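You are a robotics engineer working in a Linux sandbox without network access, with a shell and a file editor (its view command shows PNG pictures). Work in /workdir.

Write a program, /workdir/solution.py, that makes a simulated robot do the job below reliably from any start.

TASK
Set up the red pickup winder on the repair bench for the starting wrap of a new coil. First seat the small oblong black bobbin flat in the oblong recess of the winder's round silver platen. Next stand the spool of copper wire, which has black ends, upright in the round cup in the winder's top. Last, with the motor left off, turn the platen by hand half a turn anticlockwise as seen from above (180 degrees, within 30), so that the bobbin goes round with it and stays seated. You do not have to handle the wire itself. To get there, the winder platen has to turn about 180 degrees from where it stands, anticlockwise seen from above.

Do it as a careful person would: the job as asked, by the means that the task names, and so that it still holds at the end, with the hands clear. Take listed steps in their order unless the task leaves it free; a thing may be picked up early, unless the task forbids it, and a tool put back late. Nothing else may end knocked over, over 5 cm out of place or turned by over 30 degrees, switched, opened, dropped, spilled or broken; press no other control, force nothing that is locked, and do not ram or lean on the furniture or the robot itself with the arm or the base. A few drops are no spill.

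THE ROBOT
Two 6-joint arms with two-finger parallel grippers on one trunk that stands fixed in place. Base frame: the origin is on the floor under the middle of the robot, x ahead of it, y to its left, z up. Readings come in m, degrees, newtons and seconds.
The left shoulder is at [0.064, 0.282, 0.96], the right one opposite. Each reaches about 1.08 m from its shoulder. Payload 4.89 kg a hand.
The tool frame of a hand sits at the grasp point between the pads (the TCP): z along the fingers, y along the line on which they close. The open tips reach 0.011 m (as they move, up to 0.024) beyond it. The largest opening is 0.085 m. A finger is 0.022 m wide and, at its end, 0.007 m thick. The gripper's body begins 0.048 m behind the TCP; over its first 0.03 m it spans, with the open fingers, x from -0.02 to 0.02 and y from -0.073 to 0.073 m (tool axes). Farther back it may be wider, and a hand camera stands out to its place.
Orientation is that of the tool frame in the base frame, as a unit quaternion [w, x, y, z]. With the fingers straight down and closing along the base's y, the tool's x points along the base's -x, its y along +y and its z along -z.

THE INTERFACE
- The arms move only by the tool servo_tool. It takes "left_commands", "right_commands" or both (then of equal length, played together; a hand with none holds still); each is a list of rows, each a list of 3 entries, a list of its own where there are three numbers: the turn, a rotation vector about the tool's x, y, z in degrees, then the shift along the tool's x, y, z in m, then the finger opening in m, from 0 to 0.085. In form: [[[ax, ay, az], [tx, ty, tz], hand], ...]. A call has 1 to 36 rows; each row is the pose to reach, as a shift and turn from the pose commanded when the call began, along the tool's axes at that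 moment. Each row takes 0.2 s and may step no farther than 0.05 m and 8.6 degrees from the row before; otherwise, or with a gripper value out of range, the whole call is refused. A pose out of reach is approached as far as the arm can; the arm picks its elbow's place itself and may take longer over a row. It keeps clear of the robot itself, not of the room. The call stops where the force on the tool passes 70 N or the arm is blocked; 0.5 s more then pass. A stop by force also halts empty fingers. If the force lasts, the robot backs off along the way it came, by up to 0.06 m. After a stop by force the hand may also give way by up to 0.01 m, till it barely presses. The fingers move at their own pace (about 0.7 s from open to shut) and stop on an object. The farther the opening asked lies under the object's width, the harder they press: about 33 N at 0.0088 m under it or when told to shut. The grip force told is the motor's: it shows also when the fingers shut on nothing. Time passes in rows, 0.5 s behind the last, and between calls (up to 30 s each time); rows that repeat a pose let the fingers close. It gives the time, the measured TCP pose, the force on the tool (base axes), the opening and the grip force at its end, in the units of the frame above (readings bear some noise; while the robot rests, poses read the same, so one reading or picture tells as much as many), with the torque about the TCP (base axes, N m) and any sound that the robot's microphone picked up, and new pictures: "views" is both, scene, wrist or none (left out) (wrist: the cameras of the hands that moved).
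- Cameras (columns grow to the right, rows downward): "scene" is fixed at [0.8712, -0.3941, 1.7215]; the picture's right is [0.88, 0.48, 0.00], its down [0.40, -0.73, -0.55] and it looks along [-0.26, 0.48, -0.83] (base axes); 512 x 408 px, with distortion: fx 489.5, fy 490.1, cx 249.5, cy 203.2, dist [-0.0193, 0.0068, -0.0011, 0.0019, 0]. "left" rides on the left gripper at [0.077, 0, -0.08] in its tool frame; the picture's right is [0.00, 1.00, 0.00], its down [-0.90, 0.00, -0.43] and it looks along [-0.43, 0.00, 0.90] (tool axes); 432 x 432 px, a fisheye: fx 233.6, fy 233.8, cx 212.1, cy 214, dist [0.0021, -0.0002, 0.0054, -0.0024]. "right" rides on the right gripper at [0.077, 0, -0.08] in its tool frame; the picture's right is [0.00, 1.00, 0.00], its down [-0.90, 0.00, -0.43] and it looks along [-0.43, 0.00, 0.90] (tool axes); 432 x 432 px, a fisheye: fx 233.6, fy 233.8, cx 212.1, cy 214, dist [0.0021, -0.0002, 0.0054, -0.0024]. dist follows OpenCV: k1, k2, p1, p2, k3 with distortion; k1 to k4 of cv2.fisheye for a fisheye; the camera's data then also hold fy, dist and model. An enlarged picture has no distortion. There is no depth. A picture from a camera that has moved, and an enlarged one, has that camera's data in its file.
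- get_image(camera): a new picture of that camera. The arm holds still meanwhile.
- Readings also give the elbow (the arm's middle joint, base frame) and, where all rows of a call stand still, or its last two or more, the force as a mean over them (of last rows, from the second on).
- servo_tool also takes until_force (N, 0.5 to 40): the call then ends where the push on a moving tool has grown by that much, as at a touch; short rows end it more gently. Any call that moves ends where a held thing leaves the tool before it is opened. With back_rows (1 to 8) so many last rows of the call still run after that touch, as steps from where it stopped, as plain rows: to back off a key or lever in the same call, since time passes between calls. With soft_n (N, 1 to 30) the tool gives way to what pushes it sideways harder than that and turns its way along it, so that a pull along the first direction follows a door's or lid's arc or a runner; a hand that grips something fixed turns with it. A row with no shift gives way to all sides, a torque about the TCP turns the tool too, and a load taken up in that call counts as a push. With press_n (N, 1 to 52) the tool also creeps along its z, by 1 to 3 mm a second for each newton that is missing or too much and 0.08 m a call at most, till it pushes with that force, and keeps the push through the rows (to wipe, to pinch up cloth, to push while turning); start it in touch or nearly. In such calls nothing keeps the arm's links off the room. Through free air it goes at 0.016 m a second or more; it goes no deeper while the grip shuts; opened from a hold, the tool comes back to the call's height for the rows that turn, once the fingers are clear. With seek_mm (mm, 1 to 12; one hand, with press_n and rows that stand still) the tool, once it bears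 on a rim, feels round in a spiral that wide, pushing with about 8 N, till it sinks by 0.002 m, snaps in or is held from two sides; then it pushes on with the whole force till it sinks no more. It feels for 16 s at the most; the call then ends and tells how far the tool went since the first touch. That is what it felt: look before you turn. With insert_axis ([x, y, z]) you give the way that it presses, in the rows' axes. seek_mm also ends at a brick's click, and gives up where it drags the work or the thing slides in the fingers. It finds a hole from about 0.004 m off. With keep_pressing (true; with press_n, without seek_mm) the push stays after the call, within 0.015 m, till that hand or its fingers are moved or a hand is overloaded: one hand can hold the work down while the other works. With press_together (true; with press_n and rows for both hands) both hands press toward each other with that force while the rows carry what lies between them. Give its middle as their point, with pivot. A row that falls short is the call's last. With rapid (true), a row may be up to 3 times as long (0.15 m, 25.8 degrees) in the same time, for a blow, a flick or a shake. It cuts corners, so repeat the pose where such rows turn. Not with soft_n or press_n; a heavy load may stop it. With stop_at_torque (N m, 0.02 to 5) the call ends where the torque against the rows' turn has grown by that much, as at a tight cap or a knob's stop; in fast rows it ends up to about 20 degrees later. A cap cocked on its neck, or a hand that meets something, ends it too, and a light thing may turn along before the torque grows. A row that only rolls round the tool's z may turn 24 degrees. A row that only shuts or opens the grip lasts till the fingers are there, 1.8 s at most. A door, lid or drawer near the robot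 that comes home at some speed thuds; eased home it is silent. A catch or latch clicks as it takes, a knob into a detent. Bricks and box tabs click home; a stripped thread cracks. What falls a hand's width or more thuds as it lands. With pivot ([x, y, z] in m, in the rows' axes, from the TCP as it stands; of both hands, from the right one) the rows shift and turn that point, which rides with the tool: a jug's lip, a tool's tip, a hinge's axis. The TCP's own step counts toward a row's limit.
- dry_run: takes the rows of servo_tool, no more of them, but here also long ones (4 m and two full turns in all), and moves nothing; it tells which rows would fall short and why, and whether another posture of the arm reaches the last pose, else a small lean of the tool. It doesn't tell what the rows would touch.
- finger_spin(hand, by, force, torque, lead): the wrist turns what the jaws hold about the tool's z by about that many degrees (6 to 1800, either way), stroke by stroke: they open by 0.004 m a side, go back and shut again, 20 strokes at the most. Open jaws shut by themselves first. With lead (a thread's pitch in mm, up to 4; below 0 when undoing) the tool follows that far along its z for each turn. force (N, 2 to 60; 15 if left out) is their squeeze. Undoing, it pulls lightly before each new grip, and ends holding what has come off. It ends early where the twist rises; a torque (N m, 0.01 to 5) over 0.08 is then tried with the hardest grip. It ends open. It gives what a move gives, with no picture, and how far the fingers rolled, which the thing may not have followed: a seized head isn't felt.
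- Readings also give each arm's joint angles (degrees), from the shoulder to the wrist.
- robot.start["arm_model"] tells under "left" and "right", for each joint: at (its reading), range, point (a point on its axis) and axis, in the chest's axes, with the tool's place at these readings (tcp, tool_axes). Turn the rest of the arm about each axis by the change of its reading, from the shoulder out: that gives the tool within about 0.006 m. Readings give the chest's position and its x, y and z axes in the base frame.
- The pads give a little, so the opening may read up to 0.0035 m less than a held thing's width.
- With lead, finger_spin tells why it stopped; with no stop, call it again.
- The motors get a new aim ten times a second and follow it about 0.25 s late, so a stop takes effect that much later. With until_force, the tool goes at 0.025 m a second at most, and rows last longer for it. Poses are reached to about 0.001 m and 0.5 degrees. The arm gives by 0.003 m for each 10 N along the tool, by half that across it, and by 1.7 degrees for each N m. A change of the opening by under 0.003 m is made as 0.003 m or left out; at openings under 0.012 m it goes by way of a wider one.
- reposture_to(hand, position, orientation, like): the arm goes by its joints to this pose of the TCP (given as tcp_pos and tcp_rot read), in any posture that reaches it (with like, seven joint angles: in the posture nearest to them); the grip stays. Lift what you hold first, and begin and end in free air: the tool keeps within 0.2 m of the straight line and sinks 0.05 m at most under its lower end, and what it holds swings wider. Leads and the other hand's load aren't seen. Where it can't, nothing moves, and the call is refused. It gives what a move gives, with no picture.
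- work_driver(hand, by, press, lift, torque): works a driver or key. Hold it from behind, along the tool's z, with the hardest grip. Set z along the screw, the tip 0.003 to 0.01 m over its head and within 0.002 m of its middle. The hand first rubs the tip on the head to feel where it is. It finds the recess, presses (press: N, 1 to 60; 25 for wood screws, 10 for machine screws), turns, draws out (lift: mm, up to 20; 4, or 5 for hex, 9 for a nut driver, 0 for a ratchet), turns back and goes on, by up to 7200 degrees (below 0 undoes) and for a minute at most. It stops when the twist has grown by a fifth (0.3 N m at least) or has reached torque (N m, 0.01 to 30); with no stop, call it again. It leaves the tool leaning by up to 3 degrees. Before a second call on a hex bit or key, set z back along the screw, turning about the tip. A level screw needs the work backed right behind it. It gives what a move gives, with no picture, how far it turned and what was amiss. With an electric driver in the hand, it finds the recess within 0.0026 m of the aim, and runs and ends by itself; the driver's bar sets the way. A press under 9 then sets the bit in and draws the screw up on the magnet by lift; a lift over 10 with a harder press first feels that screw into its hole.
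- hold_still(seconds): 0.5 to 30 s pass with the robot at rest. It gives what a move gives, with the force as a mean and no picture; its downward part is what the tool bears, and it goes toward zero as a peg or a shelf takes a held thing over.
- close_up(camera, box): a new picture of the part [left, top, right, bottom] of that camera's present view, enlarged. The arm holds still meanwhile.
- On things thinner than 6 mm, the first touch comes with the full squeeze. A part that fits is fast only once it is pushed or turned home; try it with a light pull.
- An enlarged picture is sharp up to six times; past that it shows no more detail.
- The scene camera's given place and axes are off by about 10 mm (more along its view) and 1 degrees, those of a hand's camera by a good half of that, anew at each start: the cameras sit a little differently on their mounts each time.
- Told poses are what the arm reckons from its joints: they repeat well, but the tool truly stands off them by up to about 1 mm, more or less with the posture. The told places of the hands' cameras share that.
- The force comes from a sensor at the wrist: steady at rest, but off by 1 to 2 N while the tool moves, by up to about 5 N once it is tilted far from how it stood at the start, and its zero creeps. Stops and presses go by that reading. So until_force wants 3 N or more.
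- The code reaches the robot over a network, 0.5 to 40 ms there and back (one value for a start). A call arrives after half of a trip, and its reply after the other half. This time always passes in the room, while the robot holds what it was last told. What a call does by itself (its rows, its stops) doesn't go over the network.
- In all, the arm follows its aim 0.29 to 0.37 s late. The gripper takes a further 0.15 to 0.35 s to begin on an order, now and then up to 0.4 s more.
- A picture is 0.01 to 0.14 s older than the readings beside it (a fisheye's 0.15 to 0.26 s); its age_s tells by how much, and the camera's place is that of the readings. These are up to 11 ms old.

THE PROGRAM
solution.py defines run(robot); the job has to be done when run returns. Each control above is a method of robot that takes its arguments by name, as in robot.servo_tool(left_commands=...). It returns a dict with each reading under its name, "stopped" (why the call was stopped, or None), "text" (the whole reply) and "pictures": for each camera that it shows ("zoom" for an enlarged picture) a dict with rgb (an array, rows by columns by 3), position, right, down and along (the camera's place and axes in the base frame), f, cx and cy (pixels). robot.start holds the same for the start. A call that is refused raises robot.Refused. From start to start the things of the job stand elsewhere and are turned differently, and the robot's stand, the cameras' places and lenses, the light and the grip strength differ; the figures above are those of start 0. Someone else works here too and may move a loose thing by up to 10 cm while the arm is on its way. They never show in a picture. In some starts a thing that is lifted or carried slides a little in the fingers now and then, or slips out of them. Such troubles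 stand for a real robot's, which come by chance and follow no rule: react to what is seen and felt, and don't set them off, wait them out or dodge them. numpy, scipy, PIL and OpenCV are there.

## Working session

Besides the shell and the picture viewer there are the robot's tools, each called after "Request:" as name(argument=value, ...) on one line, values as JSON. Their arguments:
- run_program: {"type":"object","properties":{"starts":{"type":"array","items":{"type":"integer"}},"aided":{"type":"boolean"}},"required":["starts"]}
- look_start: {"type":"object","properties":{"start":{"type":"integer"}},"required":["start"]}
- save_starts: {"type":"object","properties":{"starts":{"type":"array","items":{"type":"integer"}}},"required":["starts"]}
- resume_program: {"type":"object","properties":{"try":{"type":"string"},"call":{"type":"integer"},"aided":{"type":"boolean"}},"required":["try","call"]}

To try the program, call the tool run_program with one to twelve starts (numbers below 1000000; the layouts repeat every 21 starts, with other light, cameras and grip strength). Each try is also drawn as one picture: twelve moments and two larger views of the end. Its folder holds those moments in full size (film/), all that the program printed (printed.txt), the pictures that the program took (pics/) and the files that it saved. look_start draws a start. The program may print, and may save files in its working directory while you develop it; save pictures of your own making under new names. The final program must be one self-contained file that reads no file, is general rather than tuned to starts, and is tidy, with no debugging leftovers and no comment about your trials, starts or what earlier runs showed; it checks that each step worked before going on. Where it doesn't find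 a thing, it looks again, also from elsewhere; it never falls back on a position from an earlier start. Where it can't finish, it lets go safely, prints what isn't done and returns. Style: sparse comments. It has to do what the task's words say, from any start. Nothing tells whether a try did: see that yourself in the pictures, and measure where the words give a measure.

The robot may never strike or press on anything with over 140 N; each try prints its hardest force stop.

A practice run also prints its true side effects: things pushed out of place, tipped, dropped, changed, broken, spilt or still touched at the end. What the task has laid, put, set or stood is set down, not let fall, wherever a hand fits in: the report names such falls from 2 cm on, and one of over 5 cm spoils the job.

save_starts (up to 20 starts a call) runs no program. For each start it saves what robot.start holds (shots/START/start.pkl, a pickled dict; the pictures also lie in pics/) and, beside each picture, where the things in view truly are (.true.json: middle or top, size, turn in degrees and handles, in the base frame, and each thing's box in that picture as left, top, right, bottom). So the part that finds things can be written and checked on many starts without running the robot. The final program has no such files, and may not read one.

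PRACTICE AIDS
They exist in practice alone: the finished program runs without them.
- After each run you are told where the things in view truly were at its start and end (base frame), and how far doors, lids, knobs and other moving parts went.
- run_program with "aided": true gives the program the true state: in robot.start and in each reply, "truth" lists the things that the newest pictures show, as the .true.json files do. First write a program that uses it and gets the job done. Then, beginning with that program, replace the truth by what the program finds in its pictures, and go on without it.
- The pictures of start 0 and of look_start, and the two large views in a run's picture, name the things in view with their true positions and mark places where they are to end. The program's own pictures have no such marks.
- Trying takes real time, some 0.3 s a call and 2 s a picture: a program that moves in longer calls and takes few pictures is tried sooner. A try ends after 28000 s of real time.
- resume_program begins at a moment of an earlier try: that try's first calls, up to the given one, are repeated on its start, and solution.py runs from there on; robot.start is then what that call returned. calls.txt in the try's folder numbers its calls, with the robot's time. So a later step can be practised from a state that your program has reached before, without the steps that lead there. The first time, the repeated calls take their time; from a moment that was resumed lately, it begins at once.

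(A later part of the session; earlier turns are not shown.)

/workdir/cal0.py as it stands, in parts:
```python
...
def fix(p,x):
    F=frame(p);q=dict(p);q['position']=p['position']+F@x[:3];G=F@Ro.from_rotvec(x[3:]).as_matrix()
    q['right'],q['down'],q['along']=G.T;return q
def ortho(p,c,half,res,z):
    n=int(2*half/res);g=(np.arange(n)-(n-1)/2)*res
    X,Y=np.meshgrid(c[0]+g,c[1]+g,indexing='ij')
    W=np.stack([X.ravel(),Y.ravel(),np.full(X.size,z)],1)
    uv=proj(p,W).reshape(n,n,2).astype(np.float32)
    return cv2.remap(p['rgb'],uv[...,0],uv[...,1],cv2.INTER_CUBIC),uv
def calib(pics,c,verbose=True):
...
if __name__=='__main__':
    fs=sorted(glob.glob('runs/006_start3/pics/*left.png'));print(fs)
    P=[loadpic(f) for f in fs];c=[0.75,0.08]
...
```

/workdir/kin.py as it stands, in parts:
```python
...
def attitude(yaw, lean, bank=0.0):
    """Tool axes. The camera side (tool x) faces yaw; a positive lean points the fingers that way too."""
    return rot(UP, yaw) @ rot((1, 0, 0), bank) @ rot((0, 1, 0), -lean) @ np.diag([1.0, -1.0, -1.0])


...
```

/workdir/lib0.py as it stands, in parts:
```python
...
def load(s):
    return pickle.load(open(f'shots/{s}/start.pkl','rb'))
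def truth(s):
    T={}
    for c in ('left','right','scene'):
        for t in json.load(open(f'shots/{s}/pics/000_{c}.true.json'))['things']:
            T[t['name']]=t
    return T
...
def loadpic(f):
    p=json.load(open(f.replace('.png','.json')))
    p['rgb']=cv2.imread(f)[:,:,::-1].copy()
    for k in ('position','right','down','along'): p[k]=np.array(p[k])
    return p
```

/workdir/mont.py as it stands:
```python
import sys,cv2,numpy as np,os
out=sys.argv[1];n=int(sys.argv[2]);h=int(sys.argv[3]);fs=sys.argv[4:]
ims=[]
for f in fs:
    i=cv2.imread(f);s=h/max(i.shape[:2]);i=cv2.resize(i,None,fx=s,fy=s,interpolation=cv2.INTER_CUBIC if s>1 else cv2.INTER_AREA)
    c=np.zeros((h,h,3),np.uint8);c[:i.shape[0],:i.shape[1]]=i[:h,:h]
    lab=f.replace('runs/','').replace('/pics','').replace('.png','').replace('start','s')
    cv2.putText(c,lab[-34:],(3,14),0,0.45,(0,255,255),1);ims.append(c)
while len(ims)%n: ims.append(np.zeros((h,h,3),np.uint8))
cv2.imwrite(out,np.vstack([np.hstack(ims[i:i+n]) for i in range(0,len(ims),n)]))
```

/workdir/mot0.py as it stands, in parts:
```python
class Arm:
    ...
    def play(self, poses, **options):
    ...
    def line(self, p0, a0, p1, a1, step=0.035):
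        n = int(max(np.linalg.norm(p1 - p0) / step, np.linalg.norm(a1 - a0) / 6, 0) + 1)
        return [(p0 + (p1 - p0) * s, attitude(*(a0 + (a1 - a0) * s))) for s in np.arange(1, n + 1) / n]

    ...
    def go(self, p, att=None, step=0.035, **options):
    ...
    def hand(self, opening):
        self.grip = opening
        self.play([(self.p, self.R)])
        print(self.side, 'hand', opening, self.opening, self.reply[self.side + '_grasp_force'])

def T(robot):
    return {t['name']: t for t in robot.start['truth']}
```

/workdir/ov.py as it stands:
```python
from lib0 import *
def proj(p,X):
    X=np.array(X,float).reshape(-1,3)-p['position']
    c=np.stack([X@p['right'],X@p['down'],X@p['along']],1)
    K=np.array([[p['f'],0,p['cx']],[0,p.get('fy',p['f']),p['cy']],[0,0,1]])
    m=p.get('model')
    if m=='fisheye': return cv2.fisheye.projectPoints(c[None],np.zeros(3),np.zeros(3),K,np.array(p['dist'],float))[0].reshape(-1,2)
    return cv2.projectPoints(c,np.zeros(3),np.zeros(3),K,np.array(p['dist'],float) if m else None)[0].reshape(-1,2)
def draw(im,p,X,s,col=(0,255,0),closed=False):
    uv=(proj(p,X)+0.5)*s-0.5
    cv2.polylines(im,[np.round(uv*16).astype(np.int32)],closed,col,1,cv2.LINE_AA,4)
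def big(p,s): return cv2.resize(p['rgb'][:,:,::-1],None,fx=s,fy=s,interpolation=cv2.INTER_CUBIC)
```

View /workdir/pics/a.png

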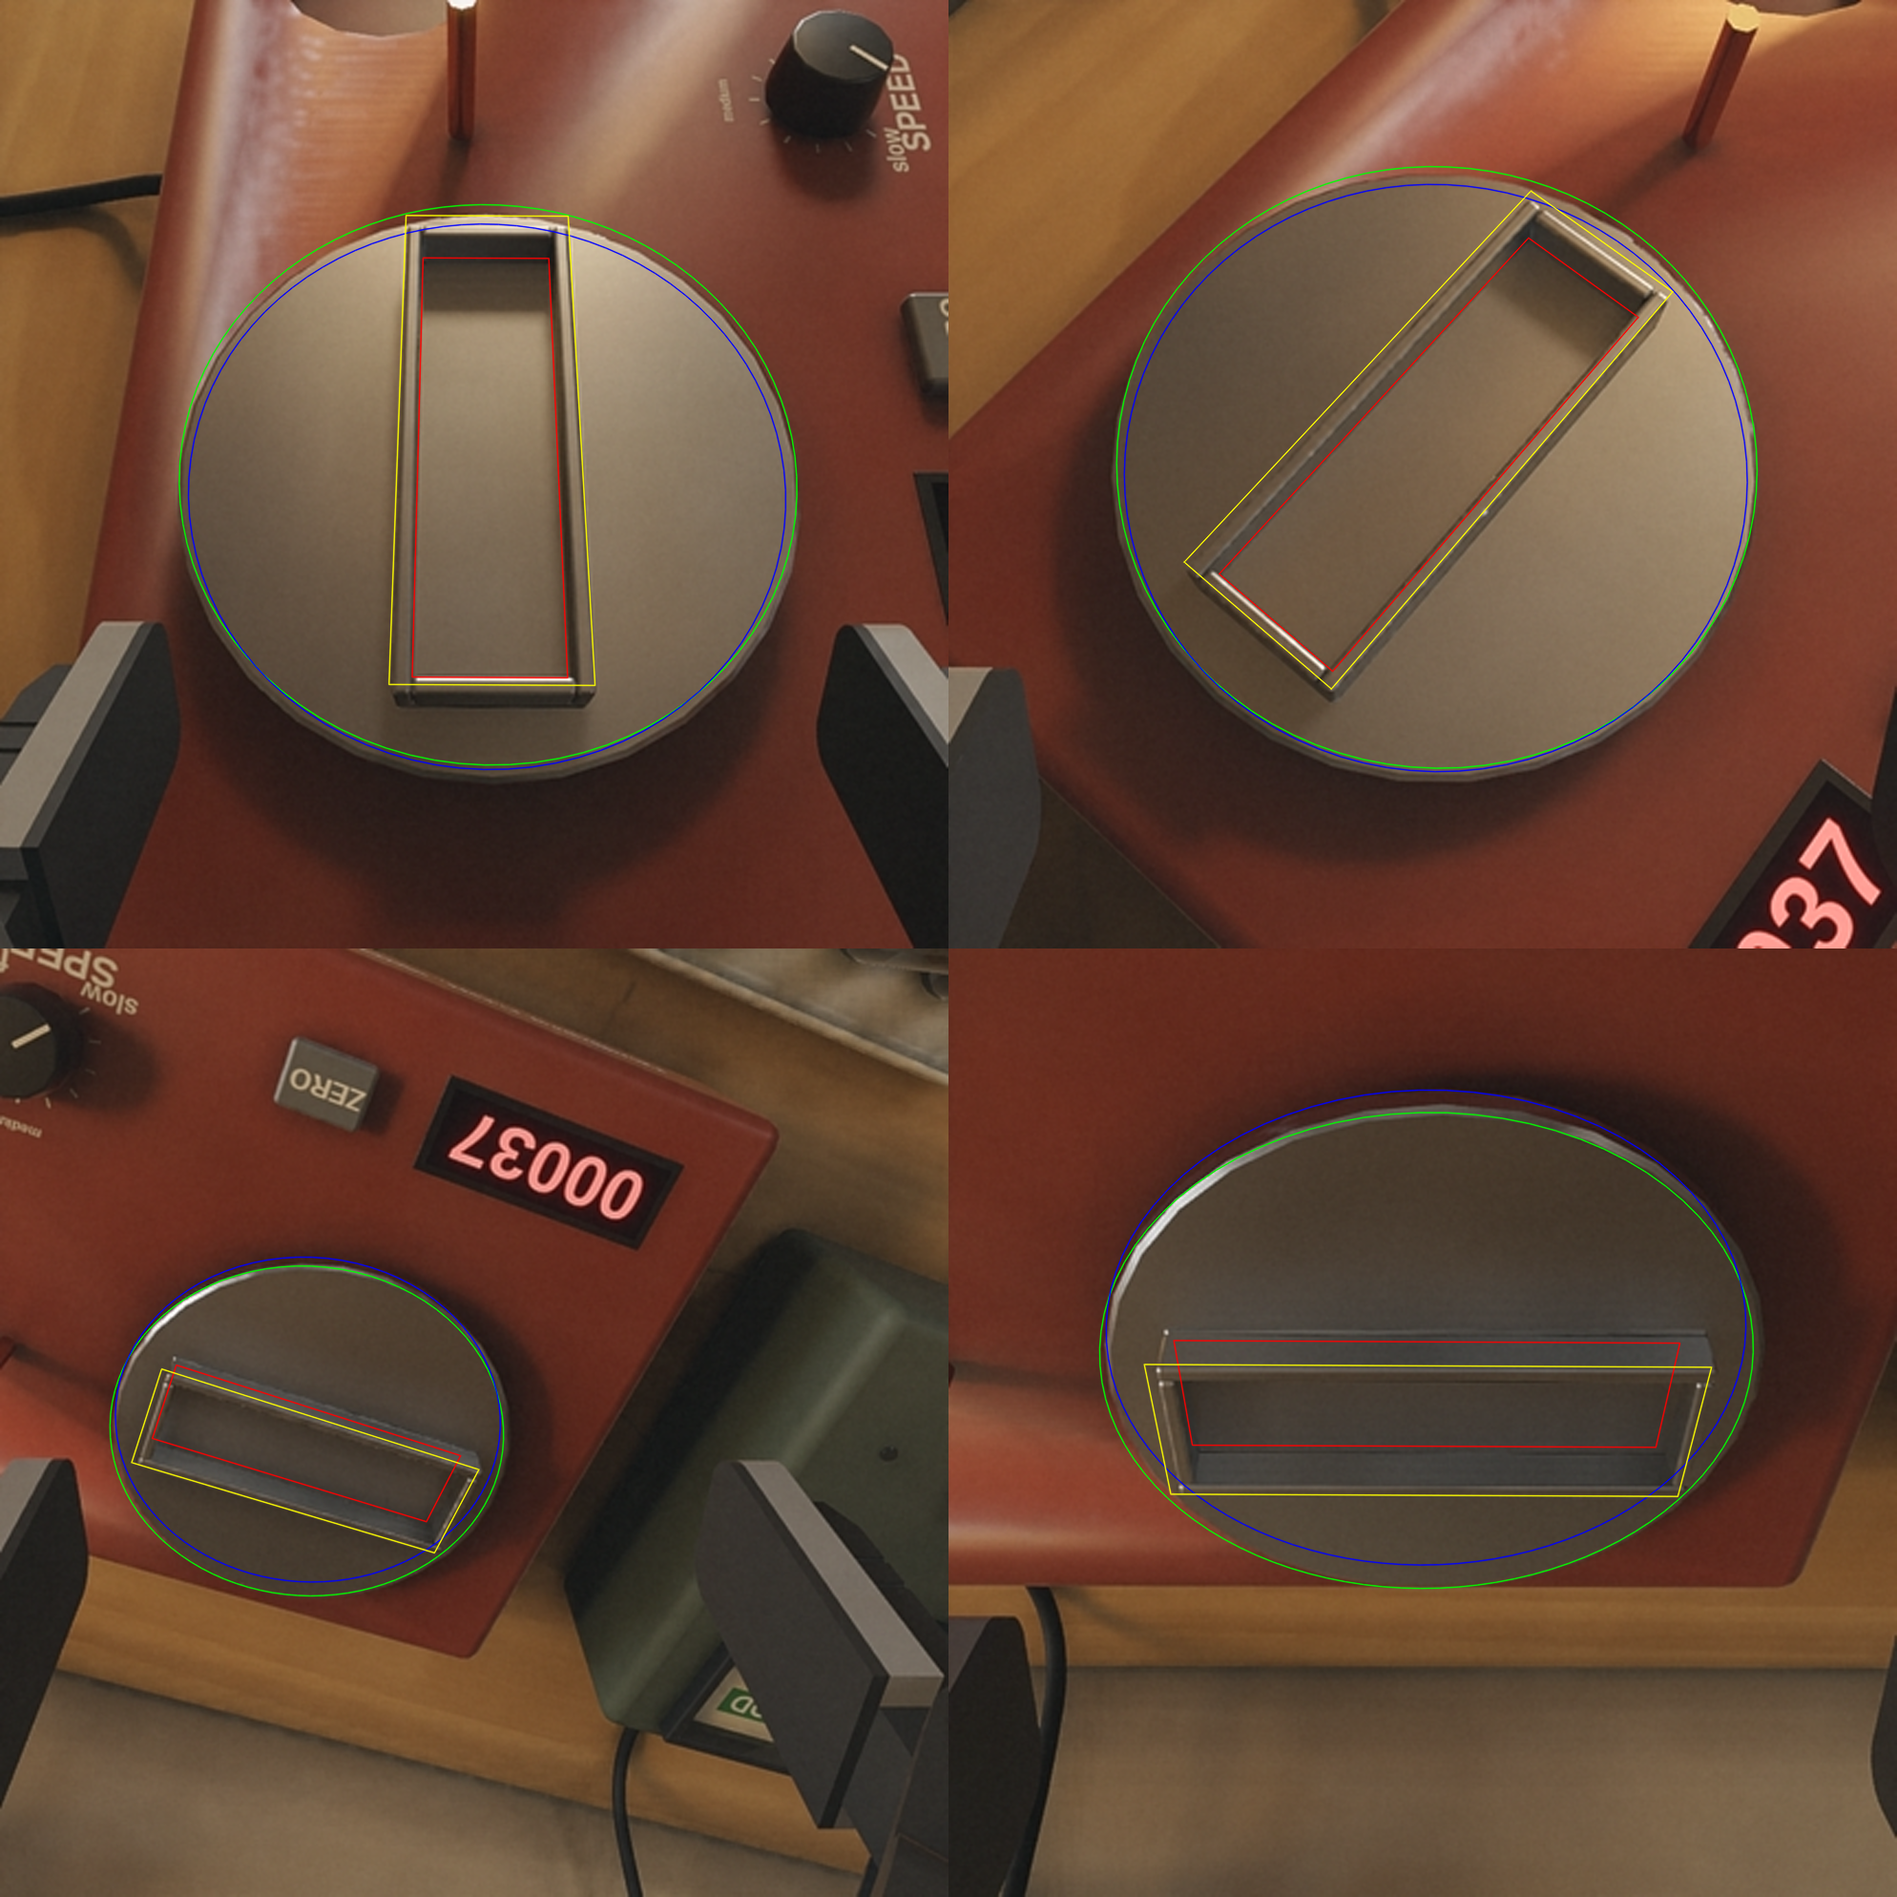

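```bash
cd /workdir; cat > ex.py <<'E'
CORNER = np.array([-0.011, 0, 0.024])
def at(point, att, tip=CORNER):
    return np.array(point, float) - attitude(*att) @ tip
def tr(A, *names):
    for t in A.reply.get('truth', []):
        if t['name'] in names: print('     TRUTH', {k: v for k, v in t.items() if k in ('name', 'centre', 'yaw', 'tilt', 'now', 'foot_top_z')})
def run(robot):
    t = T(robot)
    L, R = Arm(robot, 'left'), Arm(robot, 'right')
    P = np.array(t['winder platen recess']['top']); C = np.array(t['winder spool cup']['top'])
    B = np.array(t['pickup bobbin']['centre']); S = np.array(t['copper wire spool']['centre'])
    yaw = t['pickup bobbin']['yaw']
    R.go([0.40, -0.45, 1.2], (180, 0))
    att = (yaw - 180, 50)
    L.grip = 0.045
    g = at([B[0], B[1], 0.832], att)
    L.go(g + [0, 0, 0.15], att)
    L.go(g + [0, 0, 0.05], views='both'); robot.close_up(camera='left', box=[110, 150, 320, 360])
    L.go(g, step=0.01, views='wrist'); tr(L, 'pickup bobbin')
    L.hand(0.0)
    L.go(g + [0, 0, 0.03], step=0.01, views='both'); tr(L, 'pickup bobbin'); robot.close_up(camera='left', box=[90, 140, 340, 390])
    L.go(g + [0, 0, 0.11], step=0.02)
    att = (-90, 50)
    L.go(at([0.6, 0.1, 0.95], att), att, step=0.025)
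    L.go(at(P + [-0.05, 0, 0.04], att), step=0.025)
    L.go(at(P + [0, 0, 0.03], att), step=0.01, views='both'); tr(L, 'pickup bobbin'); robot.close_up(camera='left', box=[90, 140, 340, 390])
    L.go(at(P + [0, 0, 0.008], att), step=0.001, until_force=3, views='both'); tr(L, 'pickup bobbin', 'winder platen')
    print('corner', L.p + L.R @ CORNER)
    L.hand(0.035)
    L.go(at(P + [0, 0, 0.04], att), step=0.01, views='both'); tr(L, 'pickup bobbin', 'winder platen'); robot.close_up(camera='left', box=[90, 140, 340, 390])
    L.go(at(P + [-0.1, 0, 0.06], att))
    L.go([0.55, 0.35, 1.08], (-60, 40))
    att = (40, 40)
    R.go([0.55, -0.15, 1.05], att)
    tip = np.array([0, 0, 0.005])
    g = at([S[0], S[1], 0.864], att, tip)
    R.go(g + [0, 0, 0.08], views='both')
    R.go(g, step=0.01, views='wrist'); tr(R, 'copper wire spool')
    R.hand(0.0)
    R.go(g + [0, 0, 0.03], step=0.01, views='both'); tr(R, 'copper wire spool'); robot.close_up(camera='right', box=[90, 140, 340, 390])
    R.go(g + [0, 0, 0.10], step=0.02)
    R.go(at(C + [0, 0, 0.09], att, tip), step=0.025, views='both'); tr(R, 'copper wire spool')
    R.go(at(C + [0, 0, 0.066], att, tip), step=0.01, views='both'); tr(R, 'copper wire spool')
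    R.go(at(C + [0, 0, 0.040], att, tip), step=0.001, until_force=5, views='both'); tr(R, 'copper wire spool')
    R.hand(0.075)
    R.go(at(C + [-0.01, 0, 0.10], att, tip), step=0.01, views='both'); tr(R, 'copper wire spool')
    R.go([0.55, -0.2, 1.1])
    R.go([0.5, -0.4, 1.1])
    att = (-55, 35)
    L.grip = 0.0
    ring = lambda a, z: P + [0.044 * np.cos(np.radians(a)), 0.044 * np.sin(np.radians(a)), z]
    L.go(at(ring(135, 0.06), att), att)
    for k in range(2):
        L.go(at(ring(135, 0.008), att), step=0.01, views='both')
        L.go(at(ring(135, -0.006), att), step=0.001, until_force=4); print('corner', L.p + L.R @ CORNER)
        z = (L.p + L.R @ CORNER)[2] - P[2] - 0.001
        L.play([(at(ring(a, z), att), attitude(*att)) for a in np.linspace(135, 225, 19)], views='both'); tr(L, 'pickup bobbin', 'winder platen')
        print(L.force, L.p + L.R @ CORNER, L.reply['stopped'])
        L.go(at(ring(225, 0.04), att), step=0.01, views='both'); tr(L, 'pickup bobbin', 'winder platen')
        L.go(at(ring(135, 0.04), att), step=0.02)
    L.go([0.6, 0.25, 1.1], views='both')
E
cat kin.py mot0.py ex.py > solution.py
```

```text
(no output)
```

Request:
run_program(starts=[0], aided=true)

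```text
start 0: the program ran to its end; ended at 116 s after 45 calls; force stops 0; side effects: coil wire on the floor; picture: runs/007_start0/film.png
truly, at the start (base frame, m): pickup bobbin middle [0.41, -0.037, 0.829], turned -11.0 degrees; winder platen recess top [0.9, 0.125, 0.893], turned -90.0 degrees; copper wire spool middle [0.587, -0.089, 0.847], turned -65.0 degrees; winder spool cup top [0.925, -0.025, 0.865], turned -90.0 degrees; winder platen middle [0.9, 0.125, 0.89], turned to -0.0 degrees (shut 0.0, open 360.0); cable tester test button middle [0.658, 0.332, 0.868], slid to -0.0 (shut 0.0, open 0.002); rechargeable aa cell middle [0.671, 0.257, 0.848], turned -90.0 degrees; rechargeable aa cell middle [0.671, 0.221, 0.848], turned -90.0 degrees; cable tester middle [0.68, 0.37, 0.842], turned -90.0 degrees; el eighty-four valve middle [0.719, 0.228, 0.86], turned -90.0 degrees; green patch cable middle [0.562, 0.339, 0.823]; twelve ax seven valve middle [0.719, 0.257, 0.85], turned -90.0 degrees; six v six valve middle [0.719, 0.199, 0.865], turned -90.0 degrees; alkaline aa cell middle [0.671, 0.185, 0.848], turned -90.0 degrees; yellow patch cable first jack middle [0.585, 0.21, 0.827], turned -1.0 degrees; yellow patch cable second jack middle [0.54, 0.21, 0.827], turned -1.0 degrees
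truly, at the end (base frame, m): pickup bobbin middle [0.9, 0.125, 0.902], turned -94.0 degrees; winder platen recess top [0.9, 0.125, 0.893], turned 86.0 degrees; copper wire spool middle [0.415, -0.788, 0.027], turned -84.0 degrees; winder spool cup top [0.925, -0.025, 0.865], turned -90.0 degrees; winder platen middle [0.9, 0.125, 0.89], turned to 176.2 degrees (shut 0.0, open 360.0); cable tester test button middle [0.658, 0.332, 0.868], slid to -0.0 (shut 0.0, open 0.002); rechargeable aa cell middle [0.671, 0.257, 0.848], turned -90.0 degrees; rechargeable aa cell middle [0.671, 0.221, 0.848], turned -90.0 degrees; alkaline aa cell middle [0.671, 0.185, 0.848], turned -90.0 degrees; six v six valve middle [0.719, 0.199, 0.865], turned -90.0 degrees; el eighty-four valve middle [0.719, 0.228, 0.86], turned -90.0 degrees; yellow patch cable first jack middle [0.585, 0.21, 0.827], turned -1.0 degrees; nine volt battery middle [0.671, 0.149, 0.846], turned -90.0 degrees; twelve ax seven valve middle [0.719, 0.257, 0.85], turned -90.0 degrees; yellow patch cable second jack middle [0.54, 0.21, 0.827], turned -1.0 degrees; green patch cable middle [0.562, 0.339, 0.823]
truly, parts that move: winder platen turns from 0 (shut) to 360 (open) degrees: -0 at the start, -0.1 to 176.2 on the way, 176.2 at the end; cable tester test button slides from 0 (shut) to 2 (open) mm: -0 at the start, -0 to -0 on the way, -0 at the end; pickup winder reset button slides from 0 (shut) to 2 (open) mm: -0 at the start, -0 to -0 on the way, -0 at the end; pickup winder speed knob turns from 0 (shut) to 270 (open) degrees: 0 at the start, 0 to 0 on the way, 0 at the end; valve tester test button slides from 0 (shut) to 2 (open) mm: -0 at the start, -0 to -0 on the way, -0 at the end; pickup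 winder run switch turns from -7 (shut) to 7 (open) degrees: -7 at the start, -7 to -7 on the way, -7 at the end; component tester clamp lever turns from 0 (shut) to 70 (open) degrees: 0 at the start, 0 to 0 on the way, 0 at the end; component tester test button slides from 0 (shut) to 2 (open) mm: -0 at the start, -0 to -0 on the way, -0 at the end
55 -0.2   1.1 ] [40. 40.  0.] -> [ 0.5495 -0.2012  1.0972] None [1.1 0.5 0.1] 0.0748
right go [ 0.5 -0.4  1.1] [40. 40.  0.] -> [ 0.4996 -0.3999  1.0993] None [ 0.4 -0.2  0.4] 0.0748
left go [0.8662 0.16   0.979 ] [305.  35.   0.] -> [0.8666 0.1601 0.9791] None [-1.6  2.   1.2] 0.0
left go [0.8662 0.16   0.927 ] [305.  35.   0.] -> [0.8658 0.1597 0.9271] None [-0.6  1.8  1.6] 0.0
left go [0.8662 0.16   0.913 ] [305.  35.   0.] -> [0.8661 0.16   0.9175] stopped in row 14 (left hand): the force on the tool changed by as much as was asked; the commanded pose now lies on the row's line, as far along as the tool got [-0.3  1.9  3.1] 0.0
corner [0.86884245 0.15624808 0.8915115 ]
     TRUTH {'name': 'pickup bobbin', 'centre': [0.9, 0.125, 0.902], 'yaw': 175.0, 'tilt': 0, 'foot_top_z': [0.893, 0.911]}
     TRUTH {'name': 'winder platen', 'centre': [0.9, 0.125, 0.89], 'now': 85.5}
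[0.  3.4 4.1] [0.86827116 0.09375254 0.89144845] None
left go [0.8662 0.0978 0.959 ] [305.  35.   0.] -> [0.8664 0.0977 0.9582] None [-0.5  1.7  0.8] 0.0
     TRUTH {'name': 'pickup bobbin', 'centre': [0.9, 0.125, 0.902], 'yaw': 175.0, 'tilt': 0, 'foot_top_z': [0.893, 0.911]}
     TRUTH {'name': 'winder platen', 'centre': [0.9, 0.125, 0.89], 'now': 85.3}
left go [0.8662 0.16   0.959 ] [305.  35.   0.] -> [0.8662 0.1601 0.9594] None [-1.   1.8  0.9] 0.0
left go [0.8662 0.16   0.927 ] [305.  35.   0.] -> [0.8665 0.16   0.9263] None [-0.6  2.2  1.6] 0.0
left go [0.8662 0.16   0.913 ] [305.  35.   0.] -> [0.8667 0.1607 0.9176] stopped in row 14 (left hand): the force on the tool changed by as much as was asked; the commanded pose now lies on the row's line, as far along as the tool got [-0.9  2.5  2.2] 0.0
corner [0.86938532 0.15669822 0.89164283]
     TRUTH {'name': 'pickup bobbin', 'centre': [0.9, 0.125, 0.902], 'yaw': -94.0, 'tilt': 0, 'foot_top_z': [0.893, 0.911]}
     TRUTH {'name': 'winder platen', 'centre': [0.9, 0.125, 0.89], 'now': 176.2}
[-0.4  3.1  4.5] [0.86829137 0.09321117 0.89140768] None
left go [0.8662 0.0978 0.959 ] [305.  35.   0.] -> [0.8666 0.0982 0.9577] None [-1.1  2.2  1.2] 0.0
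     TRUTH {'name': 'pickup bobbin', 'centre': [0.9, 0.125, 0.902], 'yaw': -94.0, 'tilt': 0, 'foot_top_z': [0.893, 0.911]}
     TRUTH {'name': 'winder platen', 'centre': [0.9, 0.125, 0.89], 'now': 176.2}
left go [0.8662 0.16   0.959 ] [305.  35.   0.] -> [0.8658 0.16   0.9591] None [-0.7  1.6  1.4] 0.0
left go [0.6  0.25 1.1 ] [305.  35.   0.] -> [0.5992 0.2474 1.0995] None [-0.3  2.2  1.7] 0.0
```

```bash
cd /workdir; head -60 runs/007_start0/printed.txt | cut -c1-260;  python3 mont.py pics/a.png 5 400 $(ls runs/007_start0/pics/*.png | grep -v 000_ | head -25)
```

```text
right go [ 0.4  -0.45  1.2 ] [180.   0.   0.] -> [ 0.4    -0.4498  1.2002] None [0.1 0.  0. ] 0.0852
left go [ 0.4211 -0.0392  1.0059] [169.  50.   0.] -> [ 0.4206 -0.039   1.0054] None [ 1.4 -2.  -1. ] 0.0452
left go [ 0.4211 -0.0392  0.9059] [169.  50.   0.] -> [ 0.4209 -0.039   0.9056] None [ 1.4 -2.5 -0.4] 0.0452
left go [ 0.4211 -0.0392  0.8559] [169.  50.   0.] -> [ 0.421  -0.0391  0.8564] None [ 1.5 -2.4 -0.6] 0.0452
     TRUTH {'name': 'pickup bobbin', 'centre': [0.41, -0.037, 0.829], 'yaw': -11.0, 'tilt': 0, 'foot_top_z': [0.82, 0.838]}
left hand 0.0 0.016 32.8
left go [ 0.4211 -0.0392  0.8859] [169.  50.   0.] -> [ 0.4219 -0.0387  0.8856] None [ 0.9 -2.6 -1.7] 0.016
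     TRUTH {'name': 'pickup bobbin', 'centre': [0.411, -0.037, 0.858], 'yaw': -11.0, 'tilt': 0, 'foot_top_z': [0.849, 0.868]}
left go [ 0.4211 -0.0392  0.9659] [169.  50.   0.] -> [ 0.4207 -0.0394  0.9654] None [ 1.3 -2.  -1.2] 0.016
left go [0.6    0.1113 0.9739] [270.  50.   0.] -> [0.6002 0.1105 0.9742] None [-1.1  2.3  0.8] 0.016
left go [0.85   0.1363 0.9569] [270.  50.   0.] -> [0.8498 0.137  0.957 ] None [-0.7  2.5  1.1] 0.016
left go [0.9    0.1363 0.9469] [270.  50.   0.] -> [0.8996 0.1363 0.9466] None [-0.7  2.   0.8] 0.016
     TRUTH {'name': 'pickup bobbin', 'centre': [0.9, 0.125, 0.919], 'yaw': 90.0, 'tilt': 0, 'foot_top_z': [0.91, 0.928]}
left go [0.9    0.1363 0.9249] [270.  50.   0.] -> [0.9003 0.1357 0.9292] stopped in row 21 (left hand): the force on the tool changed by as much as was asked; the commanded pose now lies on the row's line, as far along as the tool got [0.1 2.4 2.2] 0.016
     TRUTH {'name': 'pickup bobbin', 'centre': [0.9, 0.124, 0.902], 'yaw': 90.0, 'tilt': 0, 'foot_top_z': [0.893, 0.911]}
     TRUTH {'name': 'winder platen', 'centre': [0.9, 0.125, 0.89], 'now': -0.0}
corner [0.9002629  0.12442449 0.90532823]
left hand 0.035 0.0348 0.1
left go [0.9    0.1363 0.9569] [270.  50.   0.] -> [0.8999 0.1369 0.9572] None [0.1 2.6 1. ] 0.0348
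     TRUTH {'name': 'pickup bobbin', 'centre': [0.9, 0.124, 0.902], 'yaw': 90.0, 'tilt': 0, 'foot_top_z': [0.893, 0.911]}
     TRUTH {'name': 'winder platen', 'centre': [0.9, 0.125, 0.89], 'now': -0.0}
left go [0.8    0.1363 0.9769] [270.  50.   0.] -> [0.8002 0.1365 0.9766] None [-0.7  2.4  0.4] 0.0348
left go [0.55 0.35 1.08] [300.  40.   0.] -> [0.5502 0.3495 1.0806] None [-1.   2.7  1.3] 0.0348
right go [ 0.55 -0.15  1.05] [40. 40.  0.] -> [ 0.5494 -0.1501  1.0502] None [0.6 0.  0.2] 0.0852
right go [ 0.5845 -0.0911  0.9478] [40. 40.  0.] -> [ 0.5854 -0.0914  0.9473] None [0.7 0.1 0.4] 0.0852
right go [ 0.5845 -0.0911  0.8678] [40. 40.  0.] -> [ 0.5832 -0.0881  0.8858] None [-1.   7.5 42.2] 0.0868
     TRUTH {'name': 'copper wire spool', 'centre': [0.537, -0.068, 0.847], 'yaw': -60.0, 'tilt': 0, 'foot_top_z': [0.82, 0.874]}
right hand 0.0 0.0 26.6
right go [ 0.5845 -0.0911  0.8978] [40. 40.  0.] -> [ 0.5843 -0.0916  0.8973] None [ 1.   0.1 -0.1] 0.0
     TRUTH {'name': 'copper wire spool', 'centre': [0.415, -0.788, 0.027], 'yaw': -84.0, 'tilt': 0, 'foot_top_z': [0.0, 0.054]}
right go [ 0.5845 -0.0911  0.9678] [40. 40.  0.] -> [ 0.5851 -0.0915  0.9679] None [0.6 0.1 0.1] 0.0
right go [ 0.9225 -0.0271  0.9588] [40. 40.  0.] -> [ 0.9216 -0.026   0.9579] None [ 0.5 -0.2  0.6] 0.0
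     TRUTH {'name': 'copper wire spool', 'centre': [0.415, -0.788, 0.027], 'yaw': -84.0, 'tilt': 0, 'foot_top_z': [0.0, 0.054]}
right go [ 0.9225 -0.0271  0.9348] [40. 40.  0.] -> [ 0.9233 -0.0265  0.9349] None [0.3 0.2 0.4] 0.0
     TRUTH {'name': 'copper wire spool', 'centre': [0.415, -0.788, 0.027], 'yaw': -84.0, 'tilt': 0, 'foot_top_z': [0.0, 0.054]}
right go [ 0.9225 -0.0271  0.9088] [40. 40.  0.] -> [ 0.9225 -0.027   0.9085] None [0.8 0.4 0.4] 0.0
     TRUTH {'name': 'copper wire spool', 'centre': [0.415, -0.788, 0.027], 'yaw': -84.0, 'tilt': 0, 'foot_top_z': [0.0, 0.054]}
right hand 0.075 0.0748 0.1
right go [ 0.9125 -0.0271  0.9688] [40. 40.  0.] -> [ 0.9122 -0.0274  0.9693] None [ 0.6  0.  -0.2] 0.0748
     TRUTH {'name': 'copper wire spool', 'centre': [0.415, -0.788, 0.027], 'yaw': -84.0, 'tilt': 0, 'foot_top_z': [0.0, 0.054]}
right go [ 0.55 -0.2   1.1 ] [40. 40.  0.] -> [ 0.5495 -0.2012  1.0972] None [1.1 0.5 0.1] 0.0748
right go [ 0.5 -0.4  1.1] [40. 40.  0.] -> [ 0.4996 -0.3999  1.0993] None [ 0.4 -0.2  0.4] 0.0748
left go [0.8662 0.16   0.979 ] [305.  35.   0.] -> [0.8666 0.1601 0.9791] None [-1.6  2.   1.2] 0.0
left go [0.8662 0.16   0.927 ] [305.  35.   0.] -> [0.8658 0.1597 0.9271] None [-0.6  1.8  1.6] 0.0
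left go [0.8662 0.16   0.913 ] [305.  35.   0.] -> [0.8661 0.16   0.9175] stopped in row 14 (left hand): the force on the tool changed by as much as was asked; the commanded pose now lies on the row's line, as far along as the tool got [-0.3  1.9  3.1] 0.0
corner [0.86884245 0.15624808 0.8915115 ]
     TRUTH {'name': 'pickup bobbin', 'centre': [0.9, 0.125, 0.902], 'yaw': 175.0, 'tilt': 0, 'foot_top_z': [0.893, 0.911]}
     TRUTH {'name': 'winder platen', 'centre': [0.9, 0.125, 0.89], 'now': 85.5}
[0.  3.4 4.1] [0.86827116 0.09375254 0.89144845] None
left go [0.8662 0.0978 0.959 ] [305.  35.   0.] -> [0.8664 0.0977 0.9582] None [-0.5  1.7  0.8] 0.0
     TRUTH {'name': 'pickup bobbin', 'centre': [0.9, 0.125, 0.902], 'yaw': 175.0, 'tilt': 0, 'foot_top_z': [0.893, 0.911]}
     TRUTH {'name': 'winder platen', 'centre': [0.9, 0.125, 0.89], 'now': 85.3}
left go [0.8662 0.16   0.959 ] [305.  35.   0.] -> [0.8662 0.1601 0.9594] None [-1.   1.8  0.9] 0.0
left go [0.8662 0.16   0.927 ] [305.  35.   0.] -> [0.8665 0.16   0.9263] None [-0.6  2.2  1.6] 0.0
left go [0.8662 0.16   0.913 ] [305.  35.   0.] -> [0.8667 0.1607 0.9176] stopped in row 14 (left hand): the force on the tool changed by as much as was asked; the commanded pose now lies on the row's line, as far along as the tool got [-0.9  2.5  2.2] 0.0
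corner [0.86938532 0.15669822 0.89164283]
     TRUTH {'name': 'pickup bobbin', 'centre': [0.9, 0.125, 0.902], 'yaw': -94.0, 'tilt': 0, 'foot_top_z': [0.893, 0.911]}
     TRUTH {'name': 'winder platen', 'centre': [0.9, 0.125, 0.89], 'now': 176.2}
[-0.4  3.1  4.5] [0.86829137 0.09321117 0.89140768] None
left go [0.8662 0.0978 0.959 ] [305.  35.   0.] -> [0.8666 0.0982 0.9577] None [-1.1  2.2  1.2] 0.0
```

View /workdir/pics/a.png

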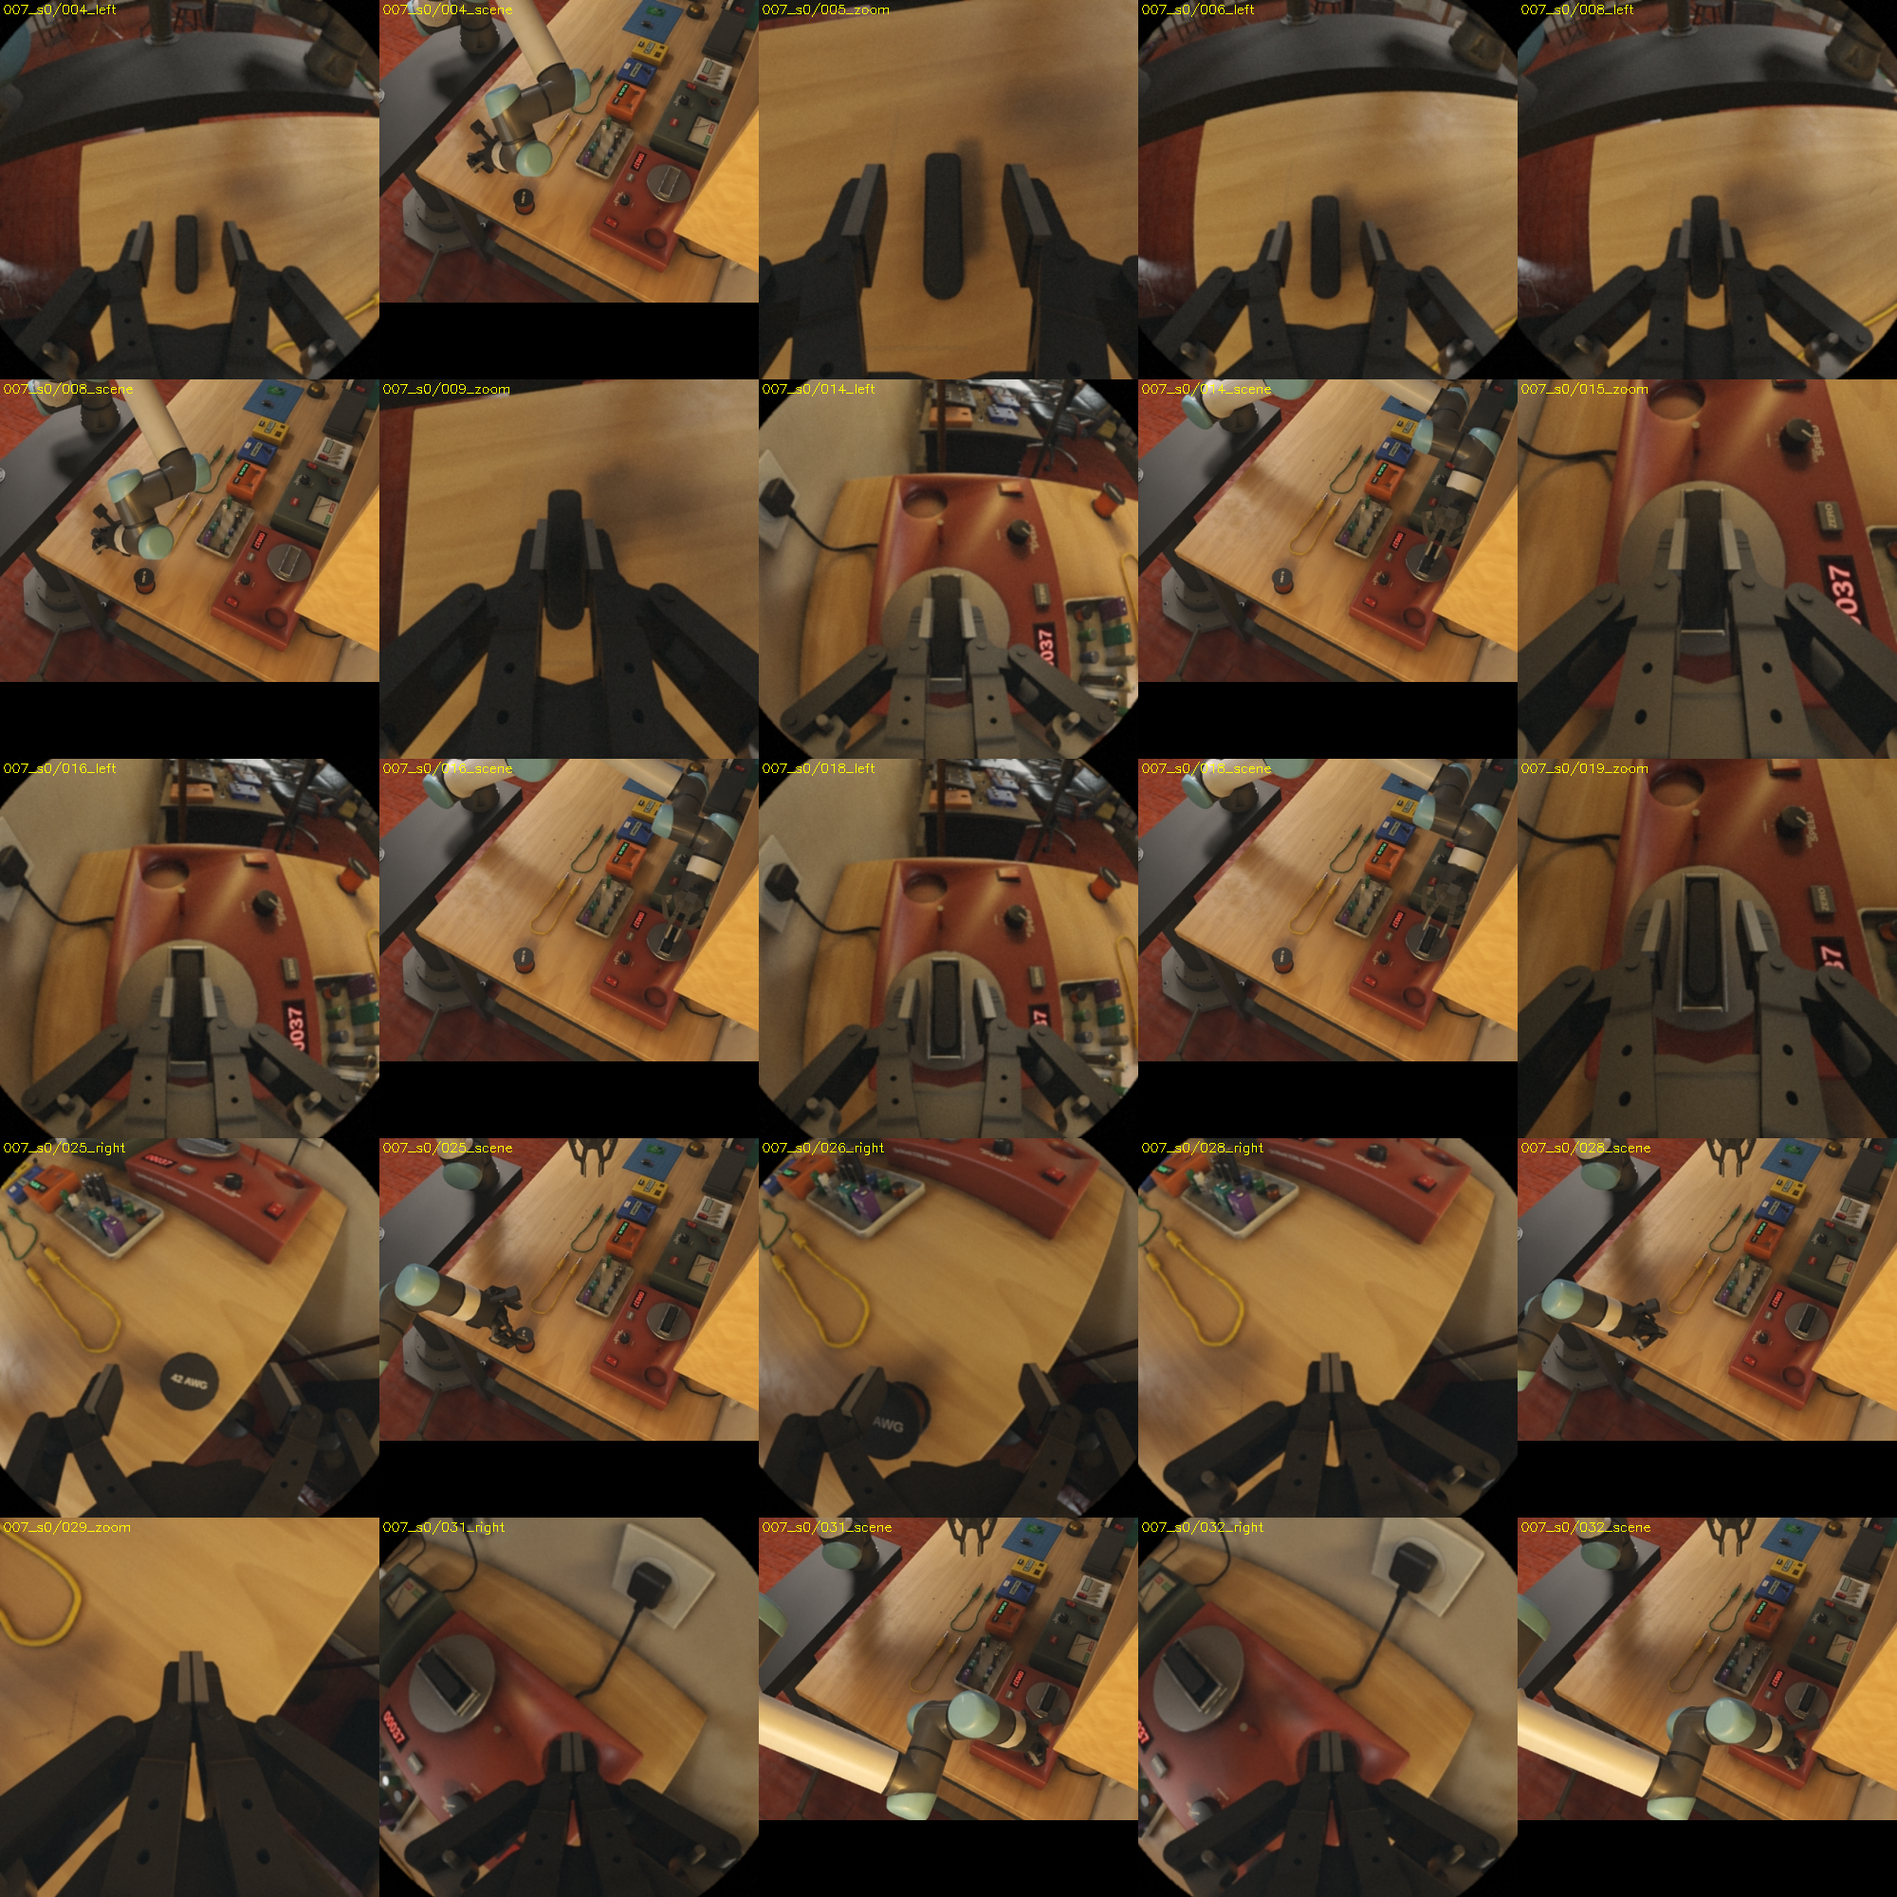

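```bash
cd /workdir; cat > geo.py <<'E'
from cal0 import *
def T(obs,cam='right'):
    os=[];ds=[]
    for s,uv in obs:
        p=load(s)['pictures'][cam];c=np.array(truth(s)['winder platen recess']['top']);c[2]=0
        os.append(p['position']-c);ds.append(ray(p,uv)[0])
    x,e=tri(os,ds);print(x,np.array(e))
print('mic joint');T([(0,(88,242)),(1,(45,260)),(13,(46,282)),(19,(61,193)),(3,(17,147))])
print('boom end');T([(0,(158,213)),(1,(117,230)),(3,(107,97)),(19,(133,165))])
print('mic joint scene');T([(3,(277,376)),(13,(442,356)),(16,(330,90))],'scene')
print('boom end scene');T([(3,(240,343)),(13,(375,322))],'scene')
P=[loadpic(f) for f in sorted(glob.glob('runs/006_start3/pics/*left.png'))]
x=calib(P,[0.75,0.08]);P=[fix(p,x) for p in P]
ims=[]
for p in (P[2],P[4],P[9]):
    im=ortho(p,[0.80,0.05],0.25,0.0007,0.88)[0][:,:,::-1].copy();n=im.shape[0]
    for k in np.arange(-0.3,0.31,0.05):
        r=int(round((0.85+k-0.80)/0.0007+(n-1)/2));cc=int(round((0.075+k-0.05)/0.0007+(n-1)/2))
        cv2.line(im,(0,r),(n,r),(0,255,0),1);cv2.line(im,(cc,0),(cc,n),(0,255,0),1)
        cv2.putText(im,'%.2f'%k,(0,r-2),0,0.4,(255,255,255));cv2.putText(im,'%.2f'%k,(cc+2,12),0,0.4,(255,255,255))
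    ims.append(im)
cv2.imwrite('pics/a.png',np.hstack(ims))
Z=[fix(loadpic(f),x) for f in sorted(glob.glob('runs/006_start3/pics/*zoom.png'))]
s=2.3*1932/1988
print('post top',tri([Z[1]['position'],Z[2]['position']],[ray(Z[1],(470/s,3/s))[0],ray(Z[2],((1775-966)/s,17/s))[0]]))
print('knob top',tri([Z[1]['position'],Z[3]['position']],[ray(Z[1],(858/s,45/s))[0],ray(Z[3],(14/s,(1068-966)/s))[0]]))
E
python3 geo.py
```

```text
mic joint
[-0.326 -0.535  1.038] [0.001 0.007 0.008 0.004 0.006]
boom end
[-0.352 -0.445  1.003] [0.003 0.004 0.002 0.005]
mic joint scene
[-0.303 -0.54   1.004] [0.018 0.01  0.011]
boom end scene
[-0.369 -0.478  1.034] [0. 0.]
2605 inl 2054 med 0.25 t mm [-5.094  3.548 -3.441] rot [-0.011  0.188 -0.346] sd [0.091 0.101 0.084 0.022 0.018 0.02 ]
post top (array([ 0.855, -0.017,  0.911]), [np.float64(0.0005050790866440219), np.float64(0.0005050790866439983)])
knob top (array([ 0.771, -0.022,  0.897]), [np.float64(0.00023917424870329752), np.float64(0.000239174248703375)])
```

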